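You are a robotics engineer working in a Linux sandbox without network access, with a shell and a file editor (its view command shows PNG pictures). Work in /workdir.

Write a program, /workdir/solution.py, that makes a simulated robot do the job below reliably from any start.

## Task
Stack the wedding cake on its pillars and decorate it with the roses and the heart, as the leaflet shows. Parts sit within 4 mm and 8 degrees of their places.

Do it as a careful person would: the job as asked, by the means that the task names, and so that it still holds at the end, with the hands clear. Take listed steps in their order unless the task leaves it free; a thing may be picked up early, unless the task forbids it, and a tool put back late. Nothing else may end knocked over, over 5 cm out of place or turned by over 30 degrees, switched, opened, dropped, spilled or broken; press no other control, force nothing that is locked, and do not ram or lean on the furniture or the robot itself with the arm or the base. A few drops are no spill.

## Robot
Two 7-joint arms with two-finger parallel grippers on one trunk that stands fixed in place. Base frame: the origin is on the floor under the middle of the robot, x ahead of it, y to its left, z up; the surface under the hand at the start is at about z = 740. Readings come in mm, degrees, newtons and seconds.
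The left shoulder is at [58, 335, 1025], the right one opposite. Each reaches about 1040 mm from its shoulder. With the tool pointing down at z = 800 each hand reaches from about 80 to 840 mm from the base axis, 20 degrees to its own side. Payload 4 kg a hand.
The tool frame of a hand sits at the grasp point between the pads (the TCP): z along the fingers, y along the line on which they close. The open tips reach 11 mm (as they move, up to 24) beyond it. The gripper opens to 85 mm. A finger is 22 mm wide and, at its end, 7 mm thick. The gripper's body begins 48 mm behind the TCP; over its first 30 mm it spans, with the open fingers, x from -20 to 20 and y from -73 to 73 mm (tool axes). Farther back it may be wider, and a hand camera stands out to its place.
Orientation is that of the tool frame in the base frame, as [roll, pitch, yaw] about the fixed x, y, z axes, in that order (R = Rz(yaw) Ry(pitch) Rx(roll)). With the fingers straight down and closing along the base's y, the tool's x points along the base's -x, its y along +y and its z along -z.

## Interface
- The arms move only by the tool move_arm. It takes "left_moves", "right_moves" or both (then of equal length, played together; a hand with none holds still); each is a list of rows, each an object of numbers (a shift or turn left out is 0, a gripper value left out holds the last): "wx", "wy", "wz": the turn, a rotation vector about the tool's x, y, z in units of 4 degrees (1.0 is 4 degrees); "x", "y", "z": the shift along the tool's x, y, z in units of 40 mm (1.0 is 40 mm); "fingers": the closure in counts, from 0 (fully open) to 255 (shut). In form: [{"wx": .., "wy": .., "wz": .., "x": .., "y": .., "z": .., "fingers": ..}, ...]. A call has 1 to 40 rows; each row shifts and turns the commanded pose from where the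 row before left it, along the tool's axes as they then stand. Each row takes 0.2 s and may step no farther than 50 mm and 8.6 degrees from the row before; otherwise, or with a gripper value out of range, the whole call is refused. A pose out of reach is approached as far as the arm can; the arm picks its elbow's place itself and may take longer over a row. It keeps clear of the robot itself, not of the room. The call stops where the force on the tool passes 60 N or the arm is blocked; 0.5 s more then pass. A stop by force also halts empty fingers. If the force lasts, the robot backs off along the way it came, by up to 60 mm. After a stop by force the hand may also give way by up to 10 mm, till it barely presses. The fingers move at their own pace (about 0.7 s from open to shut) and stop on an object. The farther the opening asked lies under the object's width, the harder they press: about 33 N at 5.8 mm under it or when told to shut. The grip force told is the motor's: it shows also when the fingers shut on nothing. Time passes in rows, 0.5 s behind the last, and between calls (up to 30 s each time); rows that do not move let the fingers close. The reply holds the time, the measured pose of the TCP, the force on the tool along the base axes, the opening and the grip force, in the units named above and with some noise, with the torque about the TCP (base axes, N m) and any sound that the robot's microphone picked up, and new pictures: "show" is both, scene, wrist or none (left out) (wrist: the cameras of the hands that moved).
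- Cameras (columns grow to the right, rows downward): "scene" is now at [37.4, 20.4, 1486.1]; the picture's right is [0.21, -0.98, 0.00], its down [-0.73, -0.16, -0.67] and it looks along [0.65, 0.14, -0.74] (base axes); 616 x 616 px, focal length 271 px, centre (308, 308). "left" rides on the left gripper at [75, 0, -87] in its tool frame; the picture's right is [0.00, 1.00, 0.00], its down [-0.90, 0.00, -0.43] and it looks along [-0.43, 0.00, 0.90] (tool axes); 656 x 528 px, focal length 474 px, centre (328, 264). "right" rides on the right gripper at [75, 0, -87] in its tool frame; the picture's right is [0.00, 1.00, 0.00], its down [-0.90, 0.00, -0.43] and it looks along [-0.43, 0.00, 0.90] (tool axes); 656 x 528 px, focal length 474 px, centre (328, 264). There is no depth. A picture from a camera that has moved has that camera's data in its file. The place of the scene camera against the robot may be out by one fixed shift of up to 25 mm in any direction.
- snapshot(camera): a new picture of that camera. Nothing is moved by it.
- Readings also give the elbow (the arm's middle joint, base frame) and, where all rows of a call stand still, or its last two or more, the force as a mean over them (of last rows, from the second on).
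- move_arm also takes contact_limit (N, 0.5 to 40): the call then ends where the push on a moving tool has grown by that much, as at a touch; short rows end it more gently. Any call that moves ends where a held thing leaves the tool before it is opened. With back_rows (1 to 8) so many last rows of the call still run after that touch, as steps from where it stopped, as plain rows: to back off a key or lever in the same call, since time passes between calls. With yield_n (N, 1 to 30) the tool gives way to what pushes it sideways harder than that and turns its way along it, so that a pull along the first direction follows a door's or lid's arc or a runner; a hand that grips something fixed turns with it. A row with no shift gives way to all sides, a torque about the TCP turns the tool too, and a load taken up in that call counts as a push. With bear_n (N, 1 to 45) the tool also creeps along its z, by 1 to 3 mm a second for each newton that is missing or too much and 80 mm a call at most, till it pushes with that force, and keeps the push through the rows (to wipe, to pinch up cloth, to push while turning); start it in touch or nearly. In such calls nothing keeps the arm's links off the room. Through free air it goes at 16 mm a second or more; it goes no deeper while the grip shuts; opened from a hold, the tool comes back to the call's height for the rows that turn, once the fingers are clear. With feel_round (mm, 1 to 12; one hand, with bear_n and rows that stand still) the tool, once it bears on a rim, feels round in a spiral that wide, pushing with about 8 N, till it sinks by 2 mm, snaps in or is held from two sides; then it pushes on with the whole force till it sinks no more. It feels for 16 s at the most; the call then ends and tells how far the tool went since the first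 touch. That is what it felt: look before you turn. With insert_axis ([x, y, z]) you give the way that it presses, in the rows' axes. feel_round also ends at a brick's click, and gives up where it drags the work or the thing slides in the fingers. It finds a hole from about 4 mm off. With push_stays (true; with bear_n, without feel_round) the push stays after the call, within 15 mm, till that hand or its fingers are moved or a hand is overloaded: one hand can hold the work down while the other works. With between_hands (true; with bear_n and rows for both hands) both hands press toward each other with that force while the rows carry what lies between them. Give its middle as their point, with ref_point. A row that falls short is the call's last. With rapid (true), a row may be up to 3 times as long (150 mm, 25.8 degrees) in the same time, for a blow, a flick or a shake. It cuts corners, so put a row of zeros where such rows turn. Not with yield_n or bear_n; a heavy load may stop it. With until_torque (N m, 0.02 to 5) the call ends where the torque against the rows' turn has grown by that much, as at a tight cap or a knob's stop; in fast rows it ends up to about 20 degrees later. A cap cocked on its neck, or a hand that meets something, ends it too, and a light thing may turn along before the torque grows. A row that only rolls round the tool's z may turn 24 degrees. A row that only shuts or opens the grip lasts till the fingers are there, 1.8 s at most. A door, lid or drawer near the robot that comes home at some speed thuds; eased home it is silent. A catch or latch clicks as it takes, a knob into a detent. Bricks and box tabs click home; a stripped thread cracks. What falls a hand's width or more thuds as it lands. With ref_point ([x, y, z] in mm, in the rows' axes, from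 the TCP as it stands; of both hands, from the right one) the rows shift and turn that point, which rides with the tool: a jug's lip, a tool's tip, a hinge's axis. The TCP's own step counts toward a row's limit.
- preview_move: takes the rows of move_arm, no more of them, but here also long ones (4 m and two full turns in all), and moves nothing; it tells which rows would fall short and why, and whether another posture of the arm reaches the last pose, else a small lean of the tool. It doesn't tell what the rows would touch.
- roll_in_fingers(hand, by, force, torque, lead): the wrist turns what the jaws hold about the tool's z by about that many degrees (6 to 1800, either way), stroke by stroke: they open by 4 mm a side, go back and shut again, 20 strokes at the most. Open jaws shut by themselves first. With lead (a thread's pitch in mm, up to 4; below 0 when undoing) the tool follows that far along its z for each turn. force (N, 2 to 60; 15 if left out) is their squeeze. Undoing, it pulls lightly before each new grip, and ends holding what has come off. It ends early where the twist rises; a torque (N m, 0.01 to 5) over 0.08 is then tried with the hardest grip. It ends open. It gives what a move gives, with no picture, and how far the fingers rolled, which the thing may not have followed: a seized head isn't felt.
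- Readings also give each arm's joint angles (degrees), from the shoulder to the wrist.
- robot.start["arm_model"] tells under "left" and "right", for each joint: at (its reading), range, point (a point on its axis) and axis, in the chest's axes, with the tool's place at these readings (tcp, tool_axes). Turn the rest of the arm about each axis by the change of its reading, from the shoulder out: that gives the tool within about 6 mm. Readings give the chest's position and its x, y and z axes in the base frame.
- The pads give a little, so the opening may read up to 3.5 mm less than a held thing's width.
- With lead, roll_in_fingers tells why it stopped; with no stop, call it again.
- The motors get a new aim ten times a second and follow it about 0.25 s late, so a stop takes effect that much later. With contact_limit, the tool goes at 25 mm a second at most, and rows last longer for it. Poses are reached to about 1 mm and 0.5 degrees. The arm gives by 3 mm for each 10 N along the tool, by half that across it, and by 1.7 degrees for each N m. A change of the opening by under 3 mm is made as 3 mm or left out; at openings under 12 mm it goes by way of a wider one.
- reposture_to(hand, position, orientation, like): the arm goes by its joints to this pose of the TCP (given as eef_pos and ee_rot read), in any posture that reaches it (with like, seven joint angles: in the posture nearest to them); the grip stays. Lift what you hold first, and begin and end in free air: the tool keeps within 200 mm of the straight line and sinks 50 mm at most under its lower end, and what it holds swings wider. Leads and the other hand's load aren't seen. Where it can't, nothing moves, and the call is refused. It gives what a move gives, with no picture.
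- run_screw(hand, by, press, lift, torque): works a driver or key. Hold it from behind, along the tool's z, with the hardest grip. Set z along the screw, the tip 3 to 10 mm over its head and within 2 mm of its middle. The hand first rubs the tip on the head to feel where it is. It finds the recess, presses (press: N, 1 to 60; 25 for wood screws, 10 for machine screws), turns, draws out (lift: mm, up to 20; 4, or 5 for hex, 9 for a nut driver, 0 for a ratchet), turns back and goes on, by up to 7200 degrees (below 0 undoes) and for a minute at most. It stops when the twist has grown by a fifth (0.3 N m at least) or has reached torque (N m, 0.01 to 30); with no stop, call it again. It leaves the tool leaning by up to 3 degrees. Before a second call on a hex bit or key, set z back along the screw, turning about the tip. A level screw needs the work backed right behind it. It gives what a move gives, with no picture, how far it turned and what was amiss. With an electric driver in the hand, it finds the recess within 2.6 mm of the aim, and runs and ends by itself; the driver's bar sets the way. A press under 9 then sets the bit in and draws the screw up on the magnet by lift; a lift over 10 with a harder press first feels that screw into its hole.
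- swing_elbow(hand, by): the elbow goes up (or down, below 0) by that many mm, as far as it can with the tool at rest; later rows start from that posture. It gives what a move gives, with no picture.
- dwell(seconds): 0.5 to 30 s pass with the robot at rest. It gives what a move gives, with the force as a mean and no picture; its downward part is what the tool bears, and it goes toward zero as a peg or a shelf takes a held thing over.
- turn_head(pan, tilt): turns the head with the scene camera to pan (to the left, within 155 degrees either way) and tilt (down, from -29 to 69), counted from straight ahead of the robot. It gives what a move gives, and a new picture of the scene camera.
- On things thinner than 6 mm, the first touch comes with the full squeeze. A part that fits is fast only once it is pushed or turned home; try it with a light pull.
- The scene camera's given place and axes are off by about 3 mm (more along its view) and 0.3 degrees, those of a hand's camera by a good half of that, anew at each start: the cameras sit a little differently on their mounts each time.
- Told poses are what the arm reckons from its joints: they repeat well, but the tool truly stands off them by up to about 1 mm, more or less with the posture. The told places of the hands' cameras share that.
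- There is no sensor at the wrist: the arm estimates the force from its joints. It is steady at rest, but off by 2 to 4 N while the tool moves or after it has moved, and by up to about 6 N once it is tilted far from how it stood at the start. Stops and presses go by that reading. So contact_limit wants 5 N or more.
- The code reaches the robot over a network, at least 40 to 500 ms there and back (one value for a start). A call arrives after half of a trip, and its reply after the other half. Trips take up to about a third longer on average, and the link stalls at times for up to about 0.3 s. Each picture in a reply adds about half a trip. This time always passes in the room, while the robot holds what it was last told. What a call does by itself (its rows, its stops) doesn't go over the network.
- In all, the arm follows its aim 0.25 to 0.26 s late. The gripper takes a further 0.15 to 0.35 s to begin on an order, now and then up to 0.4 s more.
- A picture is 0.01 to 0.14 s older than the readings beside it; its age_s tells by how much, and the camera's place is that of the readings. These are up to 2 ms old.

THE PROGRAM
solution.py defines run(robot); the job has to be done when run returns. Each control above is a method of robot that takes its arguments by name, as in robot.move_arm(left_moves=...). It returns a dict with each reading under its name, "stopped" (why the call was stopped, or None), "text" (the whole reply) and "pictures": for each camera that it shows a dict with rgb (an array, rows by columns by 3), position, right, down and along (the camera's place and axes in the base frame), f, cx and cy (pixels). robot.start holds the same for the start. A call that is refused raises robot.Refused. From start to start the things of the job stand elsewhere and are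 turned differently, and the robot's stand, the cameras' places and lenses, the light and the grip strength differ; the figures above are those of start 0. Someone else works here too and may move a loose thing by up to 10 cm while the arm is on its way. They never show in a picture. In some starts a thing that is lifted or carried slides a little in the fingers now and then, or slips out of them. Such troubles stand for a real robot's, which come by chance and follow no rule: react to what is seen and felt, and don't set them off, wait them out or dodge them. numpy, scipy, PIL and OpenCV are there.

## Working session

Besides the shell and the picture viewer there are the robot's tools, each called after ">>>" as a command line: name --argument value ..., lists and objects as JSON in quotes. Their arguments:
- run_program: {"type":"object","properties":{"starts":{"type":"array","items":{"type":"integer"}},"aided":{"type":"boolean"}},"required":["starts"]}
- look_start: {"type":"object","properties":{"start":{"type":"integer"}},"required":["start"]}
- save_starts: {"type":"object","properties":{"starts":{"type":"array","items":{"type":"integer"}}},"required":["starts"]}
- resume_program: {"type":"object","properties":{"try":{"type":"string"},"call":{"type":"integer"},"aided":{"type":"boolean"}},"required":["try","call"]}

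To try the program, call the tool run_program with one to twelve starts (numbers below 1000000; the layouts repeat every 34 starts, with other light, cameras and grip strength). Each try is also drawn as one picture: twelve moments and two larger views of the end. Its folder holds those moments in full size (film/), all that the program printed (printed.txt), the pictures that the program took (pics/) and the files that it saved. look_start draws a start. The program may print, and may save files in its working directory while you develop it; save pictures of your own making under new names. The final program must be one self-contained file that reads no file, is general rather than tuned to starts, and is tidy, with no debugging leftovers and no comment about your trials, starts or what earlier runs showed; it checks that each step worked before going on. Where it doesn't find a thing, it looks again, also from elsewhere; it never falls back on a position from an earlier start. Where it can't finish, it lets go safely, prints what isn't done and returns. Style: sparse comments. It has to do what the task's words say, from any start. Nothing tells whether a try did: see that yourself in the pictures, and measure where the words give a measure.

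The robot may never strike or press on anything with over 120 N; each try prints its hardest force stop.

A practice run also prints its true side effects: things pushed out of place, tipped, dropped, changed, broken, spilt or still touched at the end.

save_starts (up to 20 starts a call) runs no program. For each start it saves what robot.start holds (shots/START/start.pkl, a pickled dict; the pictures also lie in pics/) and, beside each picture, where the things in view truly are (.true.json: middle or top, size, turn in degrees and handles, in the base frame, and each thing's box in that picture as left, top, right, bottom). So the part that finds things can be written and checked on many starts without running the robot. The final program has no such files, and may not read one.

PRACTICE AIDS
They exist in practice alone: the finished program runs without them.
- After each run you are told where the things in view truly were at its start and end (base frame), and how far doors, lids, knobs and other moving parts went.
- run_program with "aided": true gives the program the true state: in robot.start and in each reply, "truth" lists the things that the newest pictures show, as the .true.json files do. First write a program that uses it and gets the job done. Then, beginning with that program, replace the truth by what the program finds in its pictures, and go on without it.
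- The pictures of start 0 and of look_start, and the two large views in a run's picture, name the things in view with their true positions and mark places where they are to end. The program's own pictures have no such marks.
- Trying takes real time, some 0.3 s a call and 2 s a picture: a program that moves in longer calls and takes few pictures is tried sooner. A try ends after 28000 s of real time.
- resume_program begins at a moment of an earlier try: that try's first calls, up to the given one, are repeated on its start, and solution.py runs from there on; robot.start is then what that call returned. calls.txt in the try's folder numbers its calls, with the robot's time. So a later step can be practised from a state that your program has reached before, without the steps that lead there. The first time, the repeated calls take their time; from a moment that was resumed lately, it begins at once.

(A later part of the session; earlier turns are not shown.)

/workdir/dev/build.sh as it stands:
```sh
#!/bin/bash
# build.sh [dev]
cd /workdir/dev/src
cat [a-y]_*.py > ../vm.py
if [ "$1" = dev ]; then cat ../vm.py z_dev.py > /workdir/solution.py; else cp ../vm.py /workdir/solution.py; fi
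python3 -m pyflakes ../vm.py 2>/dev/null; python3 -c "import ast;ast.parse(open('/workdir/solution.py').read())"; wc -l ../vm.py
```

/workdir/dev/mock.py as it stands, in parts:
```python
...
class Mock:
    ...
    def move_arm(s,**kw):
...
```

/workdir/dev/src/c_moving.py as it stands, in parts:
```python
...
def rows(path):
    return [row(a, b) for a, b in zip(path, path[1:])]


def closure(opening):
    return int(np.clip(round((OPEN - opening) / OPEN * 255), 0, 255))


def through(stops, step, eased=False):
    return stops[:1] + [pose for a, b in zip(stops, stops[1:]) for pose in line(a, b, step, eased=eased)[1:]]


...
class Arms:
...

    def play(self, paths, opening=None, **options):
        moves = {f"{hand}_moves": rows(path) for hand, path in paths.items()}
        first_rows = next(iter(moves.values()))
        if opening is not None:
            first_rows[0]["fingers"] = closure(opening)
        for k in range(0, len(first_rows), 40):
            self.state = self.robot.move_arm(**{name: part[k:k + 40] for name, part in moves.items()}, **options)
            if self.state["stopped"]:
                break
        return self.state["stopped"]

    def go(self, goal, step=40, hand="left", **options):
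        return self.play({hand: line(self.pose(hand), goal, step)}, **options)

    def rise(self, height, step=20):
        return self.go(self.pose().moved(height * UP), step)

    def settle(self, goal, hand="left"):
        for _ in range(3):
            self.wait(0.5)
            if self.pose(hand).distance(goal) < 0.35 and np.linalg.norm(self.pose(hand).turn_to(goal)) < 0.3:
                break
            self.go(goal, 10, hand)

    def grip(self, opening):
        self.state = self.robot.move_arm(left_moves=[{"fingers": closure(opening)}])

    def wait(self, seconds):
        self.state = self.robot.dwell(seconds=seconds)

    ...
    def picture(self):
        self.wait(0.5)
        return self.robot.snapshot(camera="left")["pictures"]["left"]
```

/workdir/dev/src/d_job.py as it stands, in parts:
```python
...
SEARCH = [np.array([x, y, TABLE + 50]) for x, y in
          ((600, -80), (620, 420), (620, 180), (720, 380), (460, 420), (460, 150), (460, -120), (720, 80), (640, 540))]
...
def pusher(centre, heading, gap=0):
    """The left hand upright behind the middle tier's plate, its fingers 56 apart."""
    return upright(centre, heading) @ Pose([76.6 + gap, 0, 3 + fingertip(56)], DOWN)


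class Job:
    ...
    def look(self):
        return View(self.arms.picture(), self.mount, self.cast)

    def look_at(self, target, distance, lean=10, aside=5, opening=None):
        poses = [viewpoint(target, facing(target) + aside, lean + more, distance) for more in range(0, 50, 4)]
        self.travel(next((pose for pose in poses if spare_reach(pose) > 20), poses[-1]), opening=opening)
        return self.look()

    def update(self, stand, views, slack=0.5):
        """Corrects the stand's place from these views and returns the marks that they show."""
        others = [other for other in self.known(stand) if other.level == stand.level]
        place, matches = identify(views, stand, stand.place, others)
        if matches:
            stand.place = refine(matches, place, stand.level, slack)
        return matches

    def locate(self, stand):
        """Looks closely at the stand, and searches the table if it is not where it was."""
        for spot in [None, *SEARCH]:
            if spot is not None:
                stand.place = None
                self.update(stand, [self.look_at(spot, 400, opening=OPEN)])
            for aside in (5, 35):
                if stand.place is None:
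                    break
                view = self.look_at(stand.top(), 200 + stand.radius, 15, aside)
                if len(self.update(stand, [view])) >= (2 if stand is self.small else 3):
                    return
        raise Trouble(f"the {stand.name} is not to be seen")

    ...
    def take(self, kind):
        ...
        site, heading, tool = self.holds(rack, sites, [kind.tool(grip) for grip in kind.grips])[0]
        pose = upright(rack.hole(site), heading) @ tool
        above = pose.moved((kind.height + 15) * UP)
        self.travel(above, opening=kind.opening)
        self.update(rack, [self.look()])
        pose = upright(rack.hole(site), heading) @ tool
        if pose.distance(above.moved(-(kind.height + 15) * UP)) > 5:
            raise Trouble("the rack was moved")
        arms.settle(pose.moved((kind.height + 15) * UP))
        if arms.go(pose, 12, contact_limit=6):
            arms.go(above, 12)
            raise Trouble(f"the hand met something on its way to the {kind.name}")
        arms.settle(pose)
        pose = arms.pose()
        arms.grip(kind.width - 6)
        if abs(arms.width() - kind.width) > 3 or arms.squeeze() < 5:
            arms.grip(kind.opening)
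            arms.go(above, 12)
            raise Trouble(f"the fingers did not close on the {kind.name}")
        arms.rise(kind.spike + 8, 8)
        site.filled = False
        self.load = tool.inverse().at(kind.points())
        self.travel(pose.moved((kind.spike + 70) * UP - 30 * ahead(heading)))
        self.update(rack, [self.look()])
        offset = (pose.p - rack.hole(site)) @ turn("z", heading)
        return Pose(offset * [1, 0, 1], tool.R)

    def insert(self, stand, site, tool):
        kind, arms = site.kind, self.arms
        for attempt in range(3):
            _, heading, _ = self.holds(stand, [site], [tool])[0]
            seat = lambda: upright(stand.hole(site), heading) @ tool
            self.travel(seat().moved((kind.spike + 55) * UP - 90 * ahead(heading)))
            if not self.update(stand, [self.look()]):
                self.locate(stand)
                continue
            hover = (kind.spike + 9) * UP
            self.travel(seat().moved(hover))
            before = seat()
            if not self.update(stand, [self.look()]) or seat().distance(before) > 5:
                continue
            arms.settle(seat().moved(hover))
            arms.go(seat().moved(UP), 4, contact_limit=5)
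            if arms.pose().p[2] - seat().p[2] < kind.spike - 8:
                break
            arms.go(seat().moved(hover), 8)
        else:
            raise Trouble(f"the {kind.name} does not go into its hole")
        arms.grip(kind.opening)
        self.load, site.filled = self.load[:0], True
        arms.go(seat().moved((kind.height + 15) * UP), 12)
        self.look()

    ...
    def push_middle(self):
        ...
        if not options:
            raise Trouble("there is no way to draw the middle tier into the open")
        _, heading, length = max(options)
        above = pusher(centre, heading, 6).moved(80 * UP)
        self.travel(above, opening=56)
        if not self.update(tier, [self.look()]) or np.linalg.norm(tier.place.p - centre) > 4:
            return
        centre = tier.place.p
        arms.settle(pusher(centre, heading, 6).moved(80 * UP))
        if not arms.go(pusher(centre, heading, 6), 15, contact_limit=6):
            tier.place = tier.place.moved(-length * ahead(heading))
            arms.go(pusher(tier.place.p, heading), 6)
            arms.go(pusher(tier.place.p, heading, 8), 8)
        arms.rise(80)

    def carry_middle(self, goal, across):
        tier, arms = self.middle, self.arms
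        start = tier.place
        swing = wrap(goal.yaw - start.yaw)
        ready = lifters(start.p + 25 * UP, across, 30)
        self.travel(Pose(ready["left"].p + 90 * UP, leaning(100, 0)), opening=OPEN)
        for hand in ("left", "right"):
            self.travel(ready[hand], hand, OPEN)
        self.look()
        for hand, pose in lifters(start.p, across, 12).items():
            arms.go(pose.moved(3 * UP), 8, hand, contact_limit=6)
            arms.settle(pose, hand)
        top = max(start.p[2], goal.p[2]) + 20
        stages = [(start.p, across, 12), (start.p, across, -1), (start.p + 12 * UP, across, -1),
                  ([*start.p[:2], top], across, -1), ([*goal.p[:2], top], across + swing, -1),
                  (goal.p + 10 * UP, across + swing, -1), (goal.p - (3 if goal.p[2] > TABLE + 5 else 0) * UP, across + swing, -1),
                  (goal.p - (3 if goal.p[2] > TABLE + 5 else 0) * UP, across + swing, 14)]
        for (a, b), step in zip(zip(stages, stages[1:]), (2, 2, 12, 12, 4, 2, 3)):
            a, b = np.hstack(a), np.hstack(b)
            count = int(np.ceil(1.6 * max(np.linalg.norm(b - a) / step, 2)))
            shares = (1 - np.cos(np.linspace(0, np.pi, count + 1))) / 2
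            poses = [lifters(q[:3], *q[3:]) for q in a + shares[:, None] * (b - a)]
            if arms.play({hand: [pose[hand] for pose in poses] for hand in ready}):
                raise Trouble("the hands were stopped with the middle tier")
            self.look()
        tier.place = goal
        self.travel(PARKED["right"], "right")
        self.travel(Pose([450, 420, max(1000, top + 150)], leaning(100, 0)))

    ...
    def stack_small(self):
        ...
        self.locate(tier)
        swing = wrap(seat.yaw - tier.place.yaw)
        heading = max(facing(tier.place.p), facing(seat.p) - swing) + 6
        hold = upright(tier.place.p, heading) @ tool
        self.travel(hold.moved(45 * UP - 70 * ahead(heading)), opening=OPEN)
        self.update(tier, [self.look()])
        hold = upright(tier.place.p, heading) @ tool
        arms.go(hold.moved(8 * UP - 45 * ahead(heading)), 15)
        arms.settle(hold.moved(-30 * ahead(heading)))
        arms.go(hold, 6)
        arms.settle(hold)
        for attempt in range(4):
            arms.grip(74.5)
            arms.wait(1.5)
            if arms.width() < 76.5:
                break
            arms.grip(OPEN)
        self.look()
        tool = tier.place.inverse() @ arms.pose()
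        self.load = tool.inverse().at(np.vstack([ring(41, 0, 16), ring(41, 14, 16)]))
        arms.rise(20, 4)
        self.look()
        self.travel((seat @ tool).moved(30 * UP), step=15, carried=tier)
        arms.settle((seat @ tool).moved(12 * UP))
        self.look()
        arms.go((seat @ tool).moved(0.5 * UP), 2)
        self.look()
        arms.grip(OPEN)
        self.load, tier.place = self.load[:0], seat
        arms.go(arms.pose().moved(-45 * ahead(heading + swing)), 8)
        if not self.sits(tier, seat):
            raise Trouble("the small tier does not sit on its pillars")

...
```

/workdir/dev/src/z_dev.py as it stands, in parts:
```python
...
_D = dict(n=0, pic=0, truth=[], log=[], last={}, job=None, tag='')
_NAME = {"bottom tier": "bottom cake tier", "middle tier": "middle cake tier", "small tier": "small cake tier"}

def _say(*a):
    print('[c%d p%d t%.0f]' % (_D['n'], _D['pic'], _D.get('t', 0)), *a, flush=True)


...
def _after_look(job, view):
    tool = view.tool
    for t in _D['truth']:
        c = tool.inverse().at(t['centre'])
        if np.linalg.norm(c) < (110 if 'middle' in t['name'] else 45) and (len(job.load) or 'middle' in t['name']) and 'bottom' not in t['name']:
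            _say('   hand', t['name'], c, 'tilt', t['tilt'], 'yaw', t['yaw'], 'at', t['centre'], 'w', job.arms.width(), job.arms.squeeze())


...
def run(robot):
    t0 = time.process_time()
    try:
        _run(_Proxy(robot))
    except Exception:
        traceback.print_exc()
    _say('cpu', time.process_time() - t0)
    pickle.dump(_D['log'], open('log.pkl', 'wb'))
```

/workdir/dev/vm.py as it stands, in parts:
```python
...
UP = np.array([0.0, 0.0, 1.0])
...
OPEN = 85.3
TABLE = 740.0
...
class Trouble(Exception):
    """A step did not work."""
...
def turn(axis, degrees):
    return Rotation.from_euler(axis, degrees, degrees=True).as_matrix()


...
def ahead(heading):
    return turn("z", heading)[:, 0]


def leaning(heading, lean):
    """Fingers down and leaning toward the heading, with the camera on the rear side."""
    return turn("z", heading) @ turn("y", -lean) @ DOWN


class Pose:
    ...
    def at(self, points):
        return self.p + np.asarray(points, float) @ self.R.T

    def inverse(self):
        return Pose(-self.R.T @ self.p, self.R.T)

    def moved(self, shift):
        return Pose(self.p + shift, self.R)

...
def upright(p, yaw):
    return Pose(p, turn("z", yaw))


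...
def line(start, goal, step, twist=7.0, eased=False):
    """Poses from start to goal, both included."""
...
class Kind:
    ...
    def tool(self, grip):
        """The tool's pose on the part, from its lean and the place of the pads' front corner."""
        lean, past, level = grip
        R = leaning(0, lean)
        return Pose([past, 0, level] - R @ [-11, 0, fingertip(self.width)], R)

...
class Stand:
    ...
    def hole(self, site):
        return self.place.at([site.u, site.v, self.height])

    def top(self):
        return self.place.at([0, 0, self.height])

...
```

```bash
cd /workdir/dev/src; python3 - <<'E'
s=open('c_moving.py').read()
a=s.index('    def play(self'); b=s.index('    def grip(self')
s=s[:a]+'''    def play(self, paths, opening=None, **options):
        moves = {f"{hand}_moves": rows(path) + [{}] * 3 for hand, path in paths.items()}
        first = next(iter(moves.values()))
        if opening is not None:
            first[0]["fingers"] = closure(opening)
        for k in range(0, len(first), 40):
            self.state = self.robot.move_arm(**{name: part[k:k + 40] for name, part in moves.items()}, **options)
            if self.state["stopped"]:
                break
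        return self.state["stopped"]

    def go(self, goal, step=40, hand="left", **options):
        return self.play({hand: line(self.pose(hand), goal, step)}, **options)

    def shift(self, by, step=20):
        return self.go(self.pose().moved(by), step)

    def lower(self, goal, step, point=(0, 0, 0), hand="left", **options):
        """Brings a point of the tool over its goal and then straight there. The wrist, which has play, keeps still."""
        pose = self.pose(hand)
        way = goal.at(point) - pose.at(point)
        over = pose.moved([way[0], way[1], np.clip(way[2], -1, 1)])
        return self.play({hand: through([pose, over, pose.moved(way)], step)}, **options)

'''+s[b:]
s=s.replace('''        self.wait(0.5)
        return self.robot.snapshot''','''        return self.robot.snapshot''')
open('c_moving.py','w').write(s)
s=open('d_job.py').read()
s=s.replace('''        for spot in [None, *SEARCH]:
            if spot is not None:
                stand.place = None
                self.update(stand, [self.look_at(spot, 400, opening=OPEN)])
            for aside in (5, 35):
                if stand.place is None:
                    break
                view = self.look_at(stand.top(), 200 + stand.radius, 15, aside)
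                if len(self.update(stand, [view])) >= (2 if stand is self.small else 3):
                    return
''','''        for spot in [None, *(SEARCH if stand.level == TABLE else [])]:
            if spot is not None:
                stand.place = None
                view = self.look_at(spot, 400)
                for missing in self.stands:
                    if missing.place is None:
                        self.update(missing, [view])
            for aside in (5, 30, 55) if stand.place else ():
                if len(self.update(stand, [self.look_at(stand.top(), 200 + stand.radius, 15, aside)])) >= 2:
                    return
''')
s=s.replace('''        arms.settle(pose.moved((kind.height + 15) * UP))
        if arms.go(pose, 12, contact_limit=6):
            arms.go(above, 12)
            raise Trouble(f"the hand met something on its way to the {kind.name}")
        arms.settle(pose)
        pose = arms.pose()
''','''        if arms.lower(pose.moved(4 * UP), 12, contact_limit=7) or arms.lower(pose, 4, contact_limit=7):
            arms.go(above, 12)
            raise Trouble(f"the hand met something on its way to the {kind.name}")
''')
s=s.replace('''        arms.rise(kind.spike + 8, 8)
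''','''        pose = arms.pose()
        arms.shift((kind.spike + 8) * UP, 8)
''')
s=s.replace('''        offset = (pose.p - rack.hole(site)) @ turn("z", heading)
        return Pose(offset * [1, 0, 1], tool.R)
''','''        held = upright(rack.hole(site), heading).inverse() @ pose
        return Pose(held.p * [1, 0, 1], leaning(0, np.degrees(np.arcsin(held.R[0, 2]))))
''')
s=s.replace('''            arms.settle(seat().moved(hover))
            arms.go(seat().moved(UP), 4, contact_limit=5)
''','''            tip = tool.inverse().at([0, 0, -kind.spike])
            arms.lower(seat().moved((kind.spike + 2) * UP), 4, tip, contact_limit=6)
            arms.lower(seat().moved(UP), 4, tip, contact_limit=6)
''')
s=s.replace('''        arms.settle(pusher(centre, heading, 6).moved(80 * UP))
        if not arms.go(pusher(centre, heading, 6), 15, contact_limit=6):''','''        if not arms.lower(pusher(centre, heading, 6), 15, contact_limit=7):''')
s=s.replace("arms.rise(80)","arms.shift(80 * UP)")
s=s.replace('''            arms.go(pose.moved(3 * UP), 8, hand, contact_limit=6)
            arms.settle(pose, hand)
''','''            arms.go(pose.moved(4 * UP), 8, hand, contact_limit=7)
            arms.lower(pose, 3, (0, -OPEN / 2, 11), hand)
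''')
s=s.replace('''        arms.settle(hold.moved(-30 * ahead(heading)))
        arms.go(hold, 6)
        arms.settle(hold)
''','''        arms.lower(hold.moved(-30 * ahead(heading)), 6)
        arms.lower(hold.moved(-4 * ahead(heading)), 6)
        arms.lower(hold, 4)
''')
s=s.replace("arms.rise(20, 4)","arms.shift(20 * UP, 4)")
s=s.replace("arms.settle((seat @ tool).moved(12 * UP))","arms.lower((seat @ tool).moved(12 * UP), 5)")
s=s.replace("arms.go((seat @ tool).moved(0.5 * UP), 2)","arms.lower((seat @ tool).moved(0.5 * UP), 2)")
s=s.replace('''                raise Trouble("the hands were stopped with the middle tier")
            self.look()
''','''                raise Trouble("the hands were stopped with the middle tier")
            if step in (2, 4):
                self.look()
''')
open('d_job.py','w').write(s)
s=open('z_dev.py').read()
s=s.replace("(110 if 'middle' in t['name'] else 45) and (len(job.load) or 'middle' in t['name'])","(110 if 'middle' in t['name'] else 45) and ('carry' in _D['tag'] if 'middle' in t['name'] else len(job.load) or 'small' in _D['tag'])")
s=s.replace("_say('cpu', time.process_time() - t0)","_say('cpu', time.process_time() - t0)\n    print('.' * 9000)")
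open('z_dev.py','w').write(s)
E
sed -i "/print('.' \* 9000)/d" z_dev.py
python3 - <<'E'
s=open('/workdir/dev/src/z_dev.py').read()
s=s.replace('''    print('[c%d p%d t%.0f]' % (_D['n'], _D['pic'], _D.get('t', 0)), *a, flush=True)''','''    print('[c%d t%.0f]' % (_D['n'], _D.get('t', 0)), *a, flush=True, file=_LOG)''')
s=s.replace("_NAME = {","_LOG = open('dev.txt', 'w')\n_NAME = {")
s=s.replace("    _say('cpu'","    print(_D['tag'])\n    _say('cpu'")
open('/workdir/dev/src/z_dev.py','w').write(s)
E
../build.sh dev; cd ..; OMP_NUM_THREADS=1 python3 mock.py 0 1
```

```text
898 ../vm.py
0 ok calls 338 rows 1961 pics 114 cpu 3 | long pillar@rack room 4.9; push [586. 409.]->[453. 383.]; carry b90 sw0 z887; short pillar@rack room 4.1 
1 ok calls 338 rows 1982 pics 114 cpu 3 | long pillar@rack room 4.8; push [572. 417.]->[425. 386.]; carry b90 sw-9 z887; short pillar@rack room 4.1 
```

>>> run_program --starts '[1,2,3,4]' --aided true

```text
start 1: the program ran to its end; ended at 621 s after 467 calls; force stops 0; side effects: none; picture: runs/019_start1/film.png
truly, at the start (base frame, mm): bottom cake tier middle [641.0, 198.0, 781.0], turned -97.0 degrees; middle cake tier middle [572.0, 417.0, 773.0], turned -88.0 degrees; small cake tier middle [736.0, 405.0, 769.0], turned -71.0 degrees; long pillar middle [667.0, -27.0, 802.0], turned -102.0 degrees; short pillar middle [616.0, -17.0, 796.0], turned -102.0 degrees; sugar rose middle [514.0, 4.0, 781.0], turned -102.0 degrees; long pillar middle [657.0, -76.0, 802.0], turned -102.0 degrees; short pillar middle [606.0, -66.0, 796.0], turned -102.0 degrees; sugar rose middle [504.0, -45.0, 781.0], turned -102.0 degrees; long pillar middle [647.0, -125.0, 802.0], turned -102.0 degrees; short pillar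 middle [596.0, -115.0, 796.0], turned -102.0 degrees; sugar rose middle [494.0, -94.0, 781.0], turned -102.0 degrees; long pillar middle [637.0, -174.0, 802.0], turned -102.0 degrees; short pillar middle [586.0, -164.0, 796.0], turned -102.0 degrees; sugar rose middle [484.0, -143.0, 781.0], turned -102.0 degrees; large sugar rose middle [560.0, -31.0, 783.0], turned -102.0 degrees
truly, at the end (base frame, mm): bottom cake tier middle [641.0, 198.0, 781.0], turned -97.0 degrees; middle cake tier middle [642.0, 198.0, 920.0], turned -97.0 degrees; small cake tier middle [643.0, 198.0, 1027.0], turned -97.0 degrees; short pillar middle [660.0, 175.0, 967.0], turned -82.0 degrees; sugar rose middle [570.0, 207.0, 821.0], turned -80.0 degrees; long pillar middle [600.0, 167.0, 842.0], turned -85.0 degrees; long pillar middle [609.0, 238.0, 842.0], turned -92.0 degrees; short pillar middle [624.0, 221.0, 967.0], turned -114.0 degrees; sugar rose middle [632.0, 129.0, 821.0], turned -137.0 degrees; short pillar middle [618.0, 180.0, 967.0], turned -84.0 degrees; heart topper middle [642.0, 197.0, 1071.0], turned -97.0 degrees; spacer ring middle [580.0, -465.0, 745.0], turned -90.0 degrees; ribbed ring middle [580.0, -375.0, 747.0], turned -90.0 degrees
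insert small tier 0,0

start 2: the program ran to its end; ended at 588 s after 470 calls; force stops 0; side effects: none; picture: runs/019_start2/film.png
truly, at the start (base frame, mm): bottom cake tier middle [616.0, 196.0, 781.0], turned -88.0 degrees; middle cake tier middle [579.0, 436.0, 773.0], turned -111.0 degrees; small cake tier middle [734.0, 411.0, 769.0], turned -79.0 degrees; long pillar middle [718.0, 5.0, 802.0], turned -97.0 degrees; short pillar middle [666.0, 11.0, 796.0], turned -97.0 degrees; sugar rose middle [563.0, 24.0, 781.0], turned -97.0 degrees; long pillar middle [712.0, -45.0, 802.0], turned -97.0 degrees; short pillar middle [660.0, -39.0, 796.0], turned -97.0 degrees; sugar rose middle [557.0, -26.0, 781.0], turned -97.0 degrees; long pillar middle [706.0, -94.0, 802.0], turned -97.0 degrees; short pillar middle [654.0, -88.0, 796.0], turned -97.0 degrees; sugar rose middle [551.0, -76.0, 781.0], turned -97.0 degrees; long pillar middle [700.0, -144.0, 802.0], turned -97.0 degrees; short pillar middle [648.0, -138.0, 796.0], turned -97.0 degrees; sugar rose middle [545.0, -125.0, 781.0], turned -97.0 degrees; large sugar rose middle [612.0, -8.0, 783.0], turned -97.0 degrees
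truly, at the end (base frame, mm): bottom cake tier middle [616.0, 196.0, 781.0], turned -88.0 degrees; middle cake tier middle [616.0, 196.0, 920.0], turned -89.0 degrees; small cake tier middle [615.0, 196.0, 1027.0], turned -89.0 degrees; sugar rose middle [545.0, 194.0, 821.0], turned -82.0 degrees; long pillar middle [581.0, 160.0, 842.0], turned -97.0 degrees; sugar rose middle [614.0, 266.0, 821.0], turned -123.0 degrees; long pillar middle [578.0, 231.0, 842.0], turned -86.0 degrees; short pillar middle [594.0, 216.0, 967.0], turned -114.0 degrees; sugar rose middle [617.0, 126.0, 821.0], turned -139.0 degrees; short pillar middle [595.0, 175.0, 967.0], turned -83.0 degrees; heart topper middle [616.0, 196.0, 1071.0], turned -89.0 degrees; spacer ring middle [580.0, -465.0, 745.0], turned -90.0 degrees; ribbed ring middle [580.0, -375.0, 747.0], turned -90.0 degrees
insert small tier 0,0

start 3: the program ran to its end; ended at 581 s after 467 calls; force stops 0; side effects: none; picture: runs/019_start3/film.png
truly, at the start (base frame, mm): bottom cake tier middle [595.0, 176.0, 781.0], turned -86.0 degrees; middle cake tier middle [516.0, 426.0, 773.0], turned -66.0 degrees; small cake tier middle [698.0, 428.0, 769.0], turned -67.0 degrees; long pillar middle [674.0, -12.0, 802.0], turned -90.0 degrees; short pillar middle [622.0, -11.0, 796.0], turned -90.0 degrees; sugar rose middle [518.0, -11.0, 781.0], turned -90.0 degrees; long pillar middle [674.0, -62.0, 802.0], turned -90.0 degrees; short pillar middle [622.0, -61.0, 796.0], turned -90.0 degrees; sugar rose middle [518.0, -61.0, 781.0], turned -90.0 degrees; long pillar middle [674.0, -112.0, 802.0], turned -90.0 degrees; short pillar middle [622.0, -111.0, 796.0], turned -90.0 degrees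; sugar rose middle [518.0, -111.0, 781.0], turned -90.0 degrees; long pillar middle [673.0, -162.0, 802.0], turned -90.0 degrees; short pillar middle [621.0, -161.0, 796.0], turned -90.0 degrees; sugar rose middle [517.0, -161.0, 781.0], turned -90.0 degrees; large sugar rose middle [570.0, -36.0, 783.0], turned -90.0 degrees
truly, at the end (base frame, mm): bottom cake tier middle [595.0, 176.0, 781.0], turned -86.0 degrees; middle cake tier middle [596.0, 177.0, 920.0], turned -86.0 degrees; small cake tier middle [596.0, 176.0, 1027.0], turned -86.0 degrees; sugar rose middle [600.0, 106.0, 821.0], turned -64.0 degrees; long pillar middle [561.0, 137.0, 842.0], turned -92.0 degrees; short pillar middle [573.0, 196.0, 967.0], turned -116.0 degrees; sugar rose middle [591.0, 245.0, 821.0], turned -55.0 degrees; long pillar middle [557.0, 209.0, 842.0], turned -83.0 degrees; short pillar middle [576.0, 154.0, 967.0], turned -90.0 degrees; sugar rose middle [525.0, 171.0, 821.0], turned -61.0 degrees; heart topper middle [596.0, 175.0, 1071.0], turned -87.0 degrees; spacer ring middle [580.0, -465.0, 745.0], turned -90.0 degrees; ribbed ring middle [580.0, -375.0, 747.0], turned -90.0 degrees
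insert small tier 0,0

start 4: the program ran to its end; ended at 588 s after 452 calls; force stops 0; side effects: none; picture: runs/019_start4/film.png
truly, at the start (base frame, mm): bottom cake tier middle [663.0, 198.0, 781.0], turned -85.0 degrees; middle cake tier middle [525.0, 434.0, 773.0], turned -92.0 degrees; small cake tier middle [706.0, 383.0, 769.0], turned -97.0 degrees; long pillar middle [636.0, -42.0, 802.0], turned -111.0 degrees; short pillar middle [587.0, -23.0, 796.0], turned -111.0 degrees; sugar rose middle [490.0, 14.0, 781.0], turned -111.0 degrees; long pillar middle [618.0, -89.0, 802.0], turned -111.0 degrees; short pillar middle [569.0, -70.0, 796.0], turned -111.0 degrees; sugar rose middle [472.0, -33.0, 781.0], turned -111.0 degrees; long pillar middle [600.0, -135.0, 802.0], turned -111.0 degrees; short pillar middle [551.0, -117.0, 796.0], turned -111.0 degrees; sugar rose middle [454.0, -80.0, 781.0], turned -111.0 degrees; long pillar middle [582.0, -182.0, 802.0], turned -111.0 degrees; short pillar middle [533.0, -163.0, 796.0], turned -111.0 degrees; sugar rose middle [436.0, -126.0, 781.0], turned -111.0 degrees; large sugar rose middle [530.0, -28.0, 783.0], turned -111.0 degrees
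truly, at the end (base frame, mm): bottom cake tier middle [663.0, 198.0, 781.0], turned -85.0 degrees; middle cake tier middle [664.0, 199.0, 920.0], turned -85.0 degrees; small cake tier middle [664.0, 199.0, 1027.0], turned -86.0 degrees; sugar rose middle [593.0, 193.0, 821.0], turned -88.0 degrees; long pillar middle [631.0, 159.0, 842.0], turned -83.0 degrees; sugar rose middle [657.0, 268.0, 821.0], turned -124.0 degrees; long pillar middle [623.0, 231.0, 842.0], turned -86.0 degrees; short pillar middle [641.0, 218.0, 967.0], turned -115.0 degrees; sugar rose middle [668.0, 129.0, 821.0], turned -139.0 degrees; short pillar middle [644.0, 177.0, 967.0], turned -83.0 degrees; heart topper middle [664.0, 199.0, 1071.0], turned -85.0 degrees; spacer ring middle [580.0, -465.0, 745.0], turned -90.0 degrees; ribbed ring middle [580.0, -375.0, 747.0], turned -90.0 degrees
insert small tier 0,0
```

```bash
cd /workdir; cat > dev/summ.py <<'E'
import sys,re,glob,pickle,numpy as np
for d in sys.argv[1:]:
    print('#',d); tag=''; first=None; last={}
    for l in open(d+'/dev.txt'):
        l=l.rstrip(); c=l.split()[0][1:]
        if '==' in l:
            tag=l.split('==')[1].strip()
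            if 'take' in tag or 'carry' in tag or 'stack_small' in tag: first=None
        elif ' upd ' in l:
            m=re.match(r'.*upd (\w+)( tier)? (\w*) +\[(.*?)\] (\S+)',l)
            if m:
                p=np.array(m[4].split(),float); n=m[1]
                if n in last and np.linalg.norm(p-last[n])>5 and p[2]<745 and 'push' not in tag: print('  MOVED',c,tag,n,last[n],p)
                last[n]=p
                e=re.search(r'err \[(.*?)\]',l)
                if e and np.abs(np.array(e[1].split(),float)).max()>2.6 and int(c[1:])>20: print('  ERR',tag,'|',l[:110])
                if 'tilt' in l: print('  ',l[:120])
        elif ' hand ' in l and 'STOP' not in l and 'preview' not in l:
            m=re.match(r'.*hand (.*?) \[(.*?)\] tilt (\d+)',l); p=np.array(m[2].split(),float)
            if first is None or first[0]!=m[1]: first=(m[1],p)
            if 'tier' in m[1]:
                if int(m[3])>1 and (first[0],m[3])!=last.get('t'): print('  TILT',l[:110])
                last['t']=(first[0],m[3])
            elif np.linalg.norm(p-first[1])>1.9 or int(m[3])>2: print('  SLIDE',tag,first[1],'|',l[:110])
        else: print('  ',tag,'|',l[:150].replace('the force on the tool changed by as much as was asked; the commanded pose now li','touch'))
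E
python3 dev/summ.py runs/019_start*
```

```text
# runs/019_start1
    | [c17 t18] mount [-0.8 -2.3  2.5] [-3.2 -1.  -0.4]
  TILT [c296 t391]    hand middle cake tier [-0.3 14.2 51.8] tilt 4 yaw -97.0 at [640.0, 198.0, 928.0] w 85.2 0.1
   [c309 t412]  upd middle tier gggddddgggdddd [641.  197.7 886.3] -7.4 err [-1.  -0.3 -0.7] yaw -0.4 tilt 0.2
   stack_small | [c422 t558] STOP stopped in row 1 (left hand): the held thing left the tool; the commanded pose is now the measured one F [-0.1, -0.5, -0.6] w 75.1
   [c441 t587]  upd small tier ggdgd [643.2 197.9 997.1] -7.3 err [ 0.2 -0.1 -0.9] yaw -0.3 tilt 0.8
   insert small tier 0,0 | [c467 t621] cpu 12.253419761
# runs/019_start2
    | [c17 t17] mount [-1.1  0.  -0.1] [ 1.2  0.6 -0.8]
  ERR take long pillar | [c192 t214]  upd rack d [634.1 -61.  740. ] -6.9 err [ 2.8 -0.7]
  TILT [c290 t364]    hand middle cake tier [-3.3 14.8 49.4] tilt 4 yaw -89.0 at [614.0, 196.0, 928.0] w 85.1 0.0
   [c303 t385]  upd middle tier ggddddggdddd [615.8 195.5 888.7] 1.1 err [-0.2 -0.5  1.7] yaw 0.1 tilt 0.1
  ERR take short pillar | [c357 t448]  upd rack dd [634.1 -59.8 740.2] -7.1 err [2.8 0.3]
  ERR stack_small | [c408 t509]  upd small tier gd [737.9 411.5 740.2] 10.8 err [3.9 0.5 0.2] yaw -0.2
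   [c432 t547]  upd small tier ggdgd [615.4 196.4 999.7] 1.1 err [0.4 0.4 1.7] yaw 0.1 tilt 0.7
   insert small tier 0,0 | [c470 t588] cpu 12.17363023
# runs/019_start3
    | [c17 t16] mount [-0.7  0.2 -1.1] [1.6 0.4 0.4]
  TILT [c294 t348]    hand middle cake tier [-2.  14.9 49.1] tilt 2 yaw -69.0 at [375.0, 374.0, 783.0] w 85.1 0.5
   [c312 t386]  upd middle tier ggddddggdddd [596.7 176.9 886.3] 3.8 err [ 0.7 -0.1 -0.7] yaw -0.2 tilt 0.4
   [c441 t549]  upd small tier ggdgd [597.1 176.5 997.4] 3.7 err [ 1.1  0.5 -0.6] yaw -0.3 tilt 0.4
   insert small tier 0,0 | [c467 t581] cpu 11.623928503
# runs/019_start4
    | [c17 t17] mount [ 0.7 -0.3  1.5] [ 0.4 -1.3  1. ]
   [c298 t387]  upd middle tier ggddddggdddd [663.6 199.  887.3] 5.2 err [-0.4 -0.   0.3] yaw 0.2 tilt 0.1
   [c426 t554]  upd small tier ggdgd [664.  200.1 998.3] 4.5 err [-0.   1.1  0.3] yaw 0.5 tilt 0.6
   insert small tier 0,0 | [c452 t588] cpu 9.635978866
```

>>> run_program --starts '[5,6,7,8,9,10,11,12]' --aided true

```text
start 5: the program ran to its end; ended at 743 s after 452 calls; force stops 0; side effects: none; picture: runs/020_start5/film.png
truly, at the start (base frame, mm): bottom cake tier middle [654.0, 169.0, 781.0], turned -89.0 degrees; middle cake tier middle [541.0, 410.0, 773.0], turned -97.0 degrees; small cake tier middle [714.0, 353.0, 769.0], turned -90.0 degrees; long pillar middle [663.0, -20.0, 802.0], turned -93.0 degrees; short pillar middle [611.0, -18.0, 796.0], turned -93.0 degrees; sugar rose middle [508.0, -13.0, 781.0], turned -93.0 degrees; long pillar middle [661.0, -70.0, 802.0], turned -93.0 degrees; short pillar middle [609.0, -68.0, 796.0], turned -93.0 degrees; sugar rose middle [505.0, -63.0, 781.0], turned -93.0 degrees; long pillar middle [659.0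, -120.0, 802.0], turned -93.0 degrees; short pillar middle [607.0, -118.0, 796.0], turned -93.0 degrees; sugar rose middle [503.0, -113.0, 781.0], turned -93.0 degrees; long pillar middle [656.0, -170.0, 802.0], turned -93.0 degrees; short pillar middle [604.0, -168.0, 796.0], turned -93.0 degrees; sugar rose middle [501.0, -163.0, 781.0], turned -93.0 degrees; large sugar rose middle [558.0, -41.0, 783.0], turned -93.0 degrees
truly, at the end (base frame, mm): bottom cake tier middle [654.0, 169.0, 781.0], turned -89.0 degrees; middle cake tier middle [654.0, 169.0, 920.0], turned -90.0 degrees; small cake tier middle [654.0, 170.0, 1027.0], turned -90.0 degrees; sugar rose middle [655.0, 99.0, 821.0], turned -66.0 degrees; long pillar middle [618.0, 132.0, 842.0], turned -90.0 degrees; short pillar middle [633.0, 191.0, 967.0], turned -115.0 degrees; sugar rose middle [654.0, 239.0, 821.0], turned -56.0 degrees; long pillar middle [618.0, 204.0, 842.0], turned -82.0 degrees; short pillar middle [632.0, 149.0, 967.0], turned -85.0 degrees; sugar rose middle [584.0, 168.0, 821.0], turned -61.0 degrees; large sugar rose middle [654.0, 170.0, 823.0], turned -79.0 degrees; heart topper middle [653.0, 171.0, 1071.0], turned -90.0 degrees; spacer ring middle [580.0, -465.0, 745.0], turned -90.0 degrees; ribbed ring middle [580.0, -375.0, 747.0], turned -90.0 degrees
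insert small tier 0,0

start 6: the program ran to its end; ended at 600 s after 462 calls; force stops 0; side effects: none; picture: runs/020_start6/film.png
truly, at the start (base frame, mm): bottom cake tier middle [650.0, 202.0, 781.0], turned -87.0 degrees; middle cake tier middle [516.0, 438.0, 773.0], turned -111.0 degrees; small cake tier middle [696.0, 444.0, 769.0], turned -110.0 degrees; long pillar middle [638.0, -40.0, 802.0], turned -99.0 degrees; short pillar middle [587.0, -32.0, 796.0], turned -99.0 degrees; sugar rose middle [484.0, -16.0, 781.0], turned -99.0 degrees; long pillar middle [630.0, -90.0, 802.0], turned -99.0 degrees; short pillar middle [579.0, -82.0, 796.0], turned -99.0 degrees; sugar rose middle [476.0, -65.0, 781.0], turned -99.0 degrees; long pillar middle [623.0, -139.0, 802.0], turned -99.0 degrees; short pillar middle [571.0, -131.0, 796.0], turned -99.0 degrees; sugar rose middle [469.0, -115.0, 781.0], turned -99.0 degrees; long pillar middle [615.0, -189.0, 802.0], turned -99.0 degrees; short pillar middle [564.0, -180.0, 796.0], turned -99.0 degrees; sugar rose middle [461.0, -164.0, 781.0], turned -99.0 degrees; large sugar rose middle [532.0, -49.0, 783.0], turned -99.0 degrees
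truly, at the end (base frame, mm): bottom cake tier middle [650.0, 202.0, 781.0], turned -87.0 degrees; middle cake tier middle [650.0, 203.0, 920.0], turned -87.0 degrees; small cake tier middle [651.0, 203.0, 1027.0], turned -88.0 degrees; sugar rose middle [654.0, 132.0, 821.0], turned -68.0 degrees; long pillar middle [617.0, 164.0, 842.0], turned -87.0 degrees; short pillar middle [629.0, 223.0, 967.0], turned -115.0 degrees; sugar rose middle [647.0, 272.0, 821.0], turned -51.0 degrees; long pillar middle [612.0, 236.0, 842.0], turned -78.0 degrees; short pillar middle [631.0, 181.0, 967.0], turned -84.0 degrees; sugar rose middle [580.0, 198.0, 821.0], turned -62.0 degrees; heart topper middle [652.0, 203.0, 1071.0], turned -88.0 degrees; spacer ring middle [580.0, -465.0, 745.0], turned -90.0 degrees; ribbed ring middle [580.0, -375.0, 747.0], turned -90.0 degrees
insert small tier 0,0

start 7: the program ran to its end; ended at 772 s after 463 calls; force stops 0; side effects: none; picture: runs/020_start7/film.png
truly, at the start (base frame, mm): bottom cake tier middle [656.0, 177.0, 781.0], turned -85.0 degrees; middle cake tier middle [568.0, 445.0, 773.0], turned -107.0 degrees; small cake tier middle [719.0, 429.0, 769.0], turned -92.0 degrees; long pillar middle [701.0, -37.0, 802.0], turned -99.0 degrees; short pillar middle [649.0, -29.0, 796.0], turned -99.0 degrees; sugar rose middle [546.0, -13.0, 781.0], turned -99.0 degrees; long pillar middle [693.0, -87.0, 802.0], turned -99.0 degrees; short pillar middle [642.0, -79.0, 796.0], turned -99.0 degrees; sugar rose middle [539.0, -63.0, 781.0], turned -99.0 degrees; long pillar middle [685.0, -136.0, 802.0], turned -99.0 degrees; short pillar middle [634.0, -128.0, 796.0], turned -99.0 degrees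; sugar rose middle [531.0, -112.0, 781.0], turned -99.0 degrees; long pillar middle [678.0, -185.0, 802.0], turned -99.0 degrees; short pillar middle [626.0, -177.0, 796.0], turned -99.0 degrees; sugar rose middle [524.0, -162.0, 781.0], turned -99.0 degrees; large sugar rose middle [594.0, -46.0, 783.0], turned -99.0 degrees
truly, at the end (base frame, mm): bottom cake tier middle [656.0, 177.0, 781.0], turned -85.0 degrees; middle cake tier middle [655.0, 177.0, 920.0], turned -85.0 degrees; small cake tier middle [656.0, 178.0, 1027.0], turned -86.0 degrees; sugar rose middle [661.0, 107.0, 821.0], turned -74.0 degrees; long pillar middle [624.0, 138.0, 842.0], turned -86.0 degrees; short pillar middle [632.0, 196.0, 967.0], turned -115.0 degrees; sugar rose middle [650.0, 247.0, 821.0], turned -58.0 degrees; long pillar middle [618.0, 210.0, 842.0], turned -82.0 degrees; short pillar middle [636.0, 155.0, 967.0], turned -84.0 degrees; sugar rose middle [587.0, 171.0, 821.0], turned -69.0 degrees; heart topper middle [656.0, 178.0, 1071.0], turned -85.0 degrees; spacer ring middle [580.0, -465.0, 745.0], turned -90.0 degrees; ribbed ring middle [580.0, -375.0, 747.0], turned -90.0 degrees
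insert small tier 0,0

start 8: the program ran to its end; ended at 741 s after 469 calls; force stops 0; side effects: none; picture: runs/020_start8/film.png
truly, at the start (base frame, mm): bottom cake tier middle [589.0, 174.0, 781.0], turned -92.0 degrees; middle cake tier middle [488.0, 408.0, 773.0], turned -72.0 degrees; small cake tier middle [681.0, 369.0, 769.0], turned -103.0 degrees; long pillar middle [591.0, -7.0, 802.0], turned -92.0 degrees; short pillar middle [539.0, -6.0, 796.0], turned -92.0 degrees; sugar rose middle [435.0, -2.0, 781.0], turned -92.0 degrees; long pillar middle [590.0, -57.0, 802.0], turned -92.0 degrees; short pillar middle [538.0, -56.0, 796.0], turned -92.0 degrees; sugar rose middle [434.0, -52.0, 781.0], turned -92.0 degrees; long pillar middle [588.0, -107.0, 802.0], turned -92.0 degrees; short pillar middle [536.0, -106.0, 796.0], turned -92.0 degrees; sugar rose middle [432.0, -102.0, 781.0], turned -92.0 degrees; long pillar middle [586.0, -157.0, 802.0], turned -92.0 degrees; short pillar middle [535.0, -156.0, 796.0], turned -92.0 degrees; sugar rose middle [431.0, -152.0, 781.0], turned -92.0 degrees; large sugar rose middle [486.0, -29.0, 783.0], turned -92.0 degrees
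truly, at the end (base frame, mm): bottom cake tier middle [589.0, 174.0, 781.0], turned -92.0 degrees; middle cake tier middle [589.0, 174.0, 920.0], turned -91.0 degrees; small cake tier middle [591.0, 174.0, 1027.0], turned -91.0 degrees; long pillar middle [552.0, 139.0, 842.0], turned -93.0 degrees; sugar rose middle [588.0, 105.0, 821.0], turned -69.0 degrees; long pillar middle [554.0, 211.0, 842.0], turned -91.0 degrees; short pillar middle [569.0, 194.0, 967.0], turned -118.0 degrees; short pillar middle [568.0, 154.0, 967.0], turned -89.0 degrees; sugar rose middle [518.0, 177.0, 821.0], turned -56.0 degrees; heart topper middle [590.0, 175.0, 1071.0], turned -91.0 degrees; spacer ring middle [580.0, -465.0, 745.0], turned -90.0 degrees; ribbed ring middle [580.0, -375.0, 747.0], turned -90.0 degrees
insert small tier 0,0

start 9: the program ran to its end; ended at 598 s after 457 calls; force stops 0; side effects: none; picture: runs/020_start9/film.png
truly, at the start (base frame, mm): bottom cake tier middle [652.0, 185.0, 781.0], turned -79.0 degrees; middle cake tier middle [589.0, 445.0, 773.0], turned -86.0 degrees; small cake tier middle [738.0, 374.0, 769.0], turned -93.0 degrees; long pillar middle [713.0, -11.0, 802.0], turned -92.0 degrees; short pillar middle [661.0, -10.0, 796.0], turned -92.0 degrees; sugar rose middle [557.0, -7.0, 781.0], turned -92.0 degrees; long pillar middle [712.0, -61.0, 802.0], turned -92.0 degrees; short pillar middle [660.0, -60.0, 796.0], turned -92.0 degrees; sugar rose middle [556.0, -57.0, 781.0], turned -92.0 degrees; long pillar middle [711.0, -111.0, 802.0], turned -92.0 degrees; short pillar middle [659.0, -110.0, 796.0], turned -92.0 degrees; sugar rose middle [555.0, -107.0, 781.0], turned -92.0 degrees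; long pillar middle [709.0, -161.0, 802.0], turned -92.0 degrees; short pillar middle [657.0, -160.0, 796.0], turned -92.0 degrees; sugar rose middle [553.0, -157.0, 781.0], turned -92.0 degrees; large sugar rose middle [609.0, -33.0, 783.0], turned -92.0 degrees
truly, at the end (base frame, mm): bottom cake tier middle [652.0, 185.0, 781.0], turned -79.0 degrees; middle cake tier middle [652.0, 187.0, 920.0], turned -79.0 degrees; small cake tier middle [653.0, 187.0, 1027.0], turned -79.0 degrees; sugar rose middle [664.0, 117.0, 821.0], turned -67.0 degrees; long pillar middle [623.0, 143.0, 842.0], turned -86.0 degrees; short pillar middle [628.0, 203.0, 967.0], turned -116.0 degrees; sugar rose middle [640.0, 255.0, 821.0], turned -50.0 degrees; long pillar middle [610.0, 214.0, 842.0], turned -79.0 degrees; short pillar middle [635.0, 162.0, 967.0], turned -84.0 degrees; sugar rose middle [582.0, 173.0, 821.0], turned -64.0 degrees; large sugar rose middle [652.0, 186.0, 823.0], turned -78.0 degrees; heart topper middle [652.0, 187.0, 1071.0], turned -79.0 degrees; spacer ring middle [580.0, -465.0, 745.0], turned -90.0 degrees; ribbed ring middle [580.0, -375.0, 747.0], turned -90.0 degrees
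insert small tier 0,0

start 10: the program ran to its end; ended at 595 s after 458 calls; force stops 0; side effects: none; picture: runs/020_start10/film.png
truly, at the start (base frame, mm): bottom cake tier middle [643.0, 183.0, 781.0], turned -85.0 degrees; middle cake tier middle [576.0, 422.0, 773.0], turned -98.0 degrees; small cake tier middle [719.0, 443.0, 769.0], turned -88.0 degrees; long pillar middle [660.0, -2.0, 802.0], turned -70.0 degrees; short pillar middle [611.0, -20.0, 796.0], turned -70.0 degrees; sugar rose middle [513.0, -57.0, 781.0], turned -70.0 degrees; long pillar middle [677.0, -49.0, 802.0], turned -70.0 degrees; short pillar middle [628.0, -67.0, 796.0], turned -70.0 degrees; sugar rose middle [531.0, -104.0, 781.0], turned -70.0 degrees; long pillar middle [695.0, -96.0, 802.0], turned -70.0 degrees; short pillar middle [646.0, -114.0, 796.0], turned -70.0 degrees; sugar rose middle [548.0, -150.0, 781.0], turned -70.0 degrees; long pillar middle [712.0, -143.0, 802.0], turned -70.0 degrees; short pillar middle [663.0, -161.0, 796.0], turned -70.0 degrees; sugar rose middle [566.0, -197.0, 781.0], turned -70.0 degrees; large sugar rose middle [571.0, -62.0, 783.0], turned -70.0 degrees
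truly, at the end (base frame, mm): bottom cake tier middle [643.0, 183.0, 781.0], turned -85.0 degrees; middle cake tier middle [644.0, 183.0, 920.0], turned -85.0 degrees; small cake tier middle [644.0, 182.0, 1027.0], turned -85.0 degrees; sugar rose middle [649.0, 113.0, 821.0], turned -48.0 degrees; long pillar middle [611.0, 143.0, 842.0], turned -80.0 degrees; short pillar middle [621.0, 201.0, 967.0], turned -118.0 degrees; sugar rose middle [637.0, 252.0, 821.0], turned -34.0 degrees; long pillar middle [604.0, 216.0, 842.0], turned -70.0 degrees; short pillar middle [625.0, 161.0, 967.0], turned -83.0 degrees; sugar rose middle [574.0, 176.0, 821.0], turned -53.0 degrees; heart topper middle [645.0, 182.0, 1071.0], turned -85.0 degrees; spacer ring middle [580.0, -465.0, 745.0], turned -90.0 degrees; ribbed ring middle [580.0, -375.0, 747.0], turned -90.0 degrees
insert small tier 0,0

start 11: the program ran to its end; ended at 631 s after 467 calls; force stops 0; side effects: none; picture: runs/020_start11/film.png
truly, at the start (base frame, mm): bottom cake tier middle [603.0, 185.0, 781.0], turned -77.0 degrees; middle cake tier middle [541.0, 444.0, 773.0], turned -94.0 degrees; small cake tier middle [737.0, 420.0, 769.0], turned -88.0 degrees; long pillar middle [747.0, -50.0, 802.0], turned -103.0 degrees; short pillar middle [696.0, -38.0, 796.0], turned -103.0 degrees; sugar rose middle [595.0, -16.0, 781.0], turned -103.0 degrees; long pillar middle [736.0, -99.0, 802.0], turned -103.0 degrees; short pillar middle [685.0, -87.0, 796.0], turned -103.0 degrees; sugar rose middle [584.0, -65.0, 781.0], turned -103.0 degrees; long pillar middle [725.0, -147.0, 802.0], turned -103.0 degrees; short pillar middle [674.0, -136.0, 796.0], turned -103.0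 degrees; sugar rose middle [573.0, -113.0, 781.0], turned -103.0 degrees; long pillar middle [714.0, -196.0, 802.0], turned -103.0 degrees; short pillar middle [663.0, -185.0, 796.0], turned -103.0 degrees; sugar rose middle [562.0, -162.0, 781.0], turned -103.0 degrees; large sugar rose middle [640.0, -52.0, 783.0], turned -103.0 degrees
truly, at the end (base frame, mm): bottom cake tier middle [603.0, 185.0, 781.0], turned -77.0 degrees; middle cake tier middle [603.0, 185.0, 920.0], turned -77.0 degrees; small cake tier middle [604.0, 186.0, 1027.0], turned -76.0 degrees; sugar rose middle [618.0, 117.0, 821.0], turned -82.0 degrees; long pillar middle [576.0, 141.0, 842.0], turned -87.0 degrees; short pillar middle [579.0, 201.0, 967.0], turned -110.0 degrees; sugar rose middle [588.0, 254.0, 821.0], turned -65.0 degrees; long pillar middle [559.0, 213.0, 842.0], turned -94.0 degrees; short pillar middle [588.0, 160.0, 967.0], turned -85.0 degrees; sugar rose middle [534.0, 169.0, 821.0], turned -78.0 degrees; heart topper middle [604.0, 185.0, 1071.0], turned -76.0 degrees; spacer ring middle [580.0, -465.0, 745.0], turned -90.0 degrees; ribbed ring middle [580.0, -375.0, 747.0], turned -90.0 degrees
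insert small tier 0,0

start 12: the program ran to its end; ended at 524 s after 428 calls; force stops 0; side effects: none; picture: runs/020_start12/film.png
truly, at the start (base frame, mm): bottom cake tier middle [653.0, 181.0, 781.0], turned -85.0 degrees; middle cake tier middle [521.0, 420.0, 773.0], turned -100.0 degrees; small cake tier middle [693.0, 363.0, 769.0], turned -96.0 degrees; long pillar middle [659.0, -59.0, 802.0], turned -114.0 degrees; short pillar middle [612.0, -38.0, 796.0], turned -114.0 degrees; sugar rose middle [517.0, 4.0, 781.0], turned -114.0 degrees; long pillar middle [639.0, -105.0, 802.0], turned -114.0 degrees; short pillar middle [591.0, -84.0, 796.0], turned -114.0 degrees; sugar rose middle [496.0, -41.0, 781.0], turned -114.0 degrees; long pillar middle [619.0, -151.0, 802.0], turned -114.0 degrees; short pillar middle [571.0, -129.0, 796.0], turned -114.0 degrees; sugar rose middle [476.0, -87.0, 781.0], turned -114.0 degrees; long pillar middle [598.0, -196.0, 802.0], turned -114.0 degrees; short pillar middle [551.0, -175.0, 796.0], turned -114.0 degrees; sugar rose middle [456.0, -133.0, 781.0], turned -114.0 degrees; large sugar rose middle [554.0, -40.0, 783.0], turned -114.0 degrees
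truly, at the end (base frame, mm): bottom cake tier middle [653.0, 181.0, 781.0], turned -85.0 degrees; middle cake tier middle [653.0, 180.0, 920.0], turned -85.0 degrees; small cake tier middle [776.0, 402.0, 769.0], turned -88.0 degrees; short pillar middle [676.0, 160.0, 967.0], turned -96.0 degrees; sugar rose middle [583.0, 175.0, 821.0], turned -94.0 degrees; short pillar middle [672.0, 202.0, 967.0], turned -92.0 degrees; sugar rose middle [647.0, 250.0, 821.0], turned -125.0 degrees; long pillar middle [619.0, 141.0, 842.0], turned -91.0 degrees; short pillar middle [631.0, 198.0, 967.0], turned -115.0 degrees; sugar rose middle [659.0, 111.0, 821.0], turned -139.0 degrees; long pillar middle [614.0, 214.0, 842.0], turned -107.0 degrees; short pillar middle [633.0, 157.0, 967.0], turned -84.0 degrees; heart topper middle [513.0, -131.0, 796.0], turned -114.0 degrees; spacer ring middle [580.0, -465.0, 745.0], turned -90.0 degrees; ribbed ring middle [580.0, -375.0, 747.0], turned -90.0 degrees
Stopped: the small tier is not to be seen on its pillars. Not done: the small tier, the heart.
sits small tier
```

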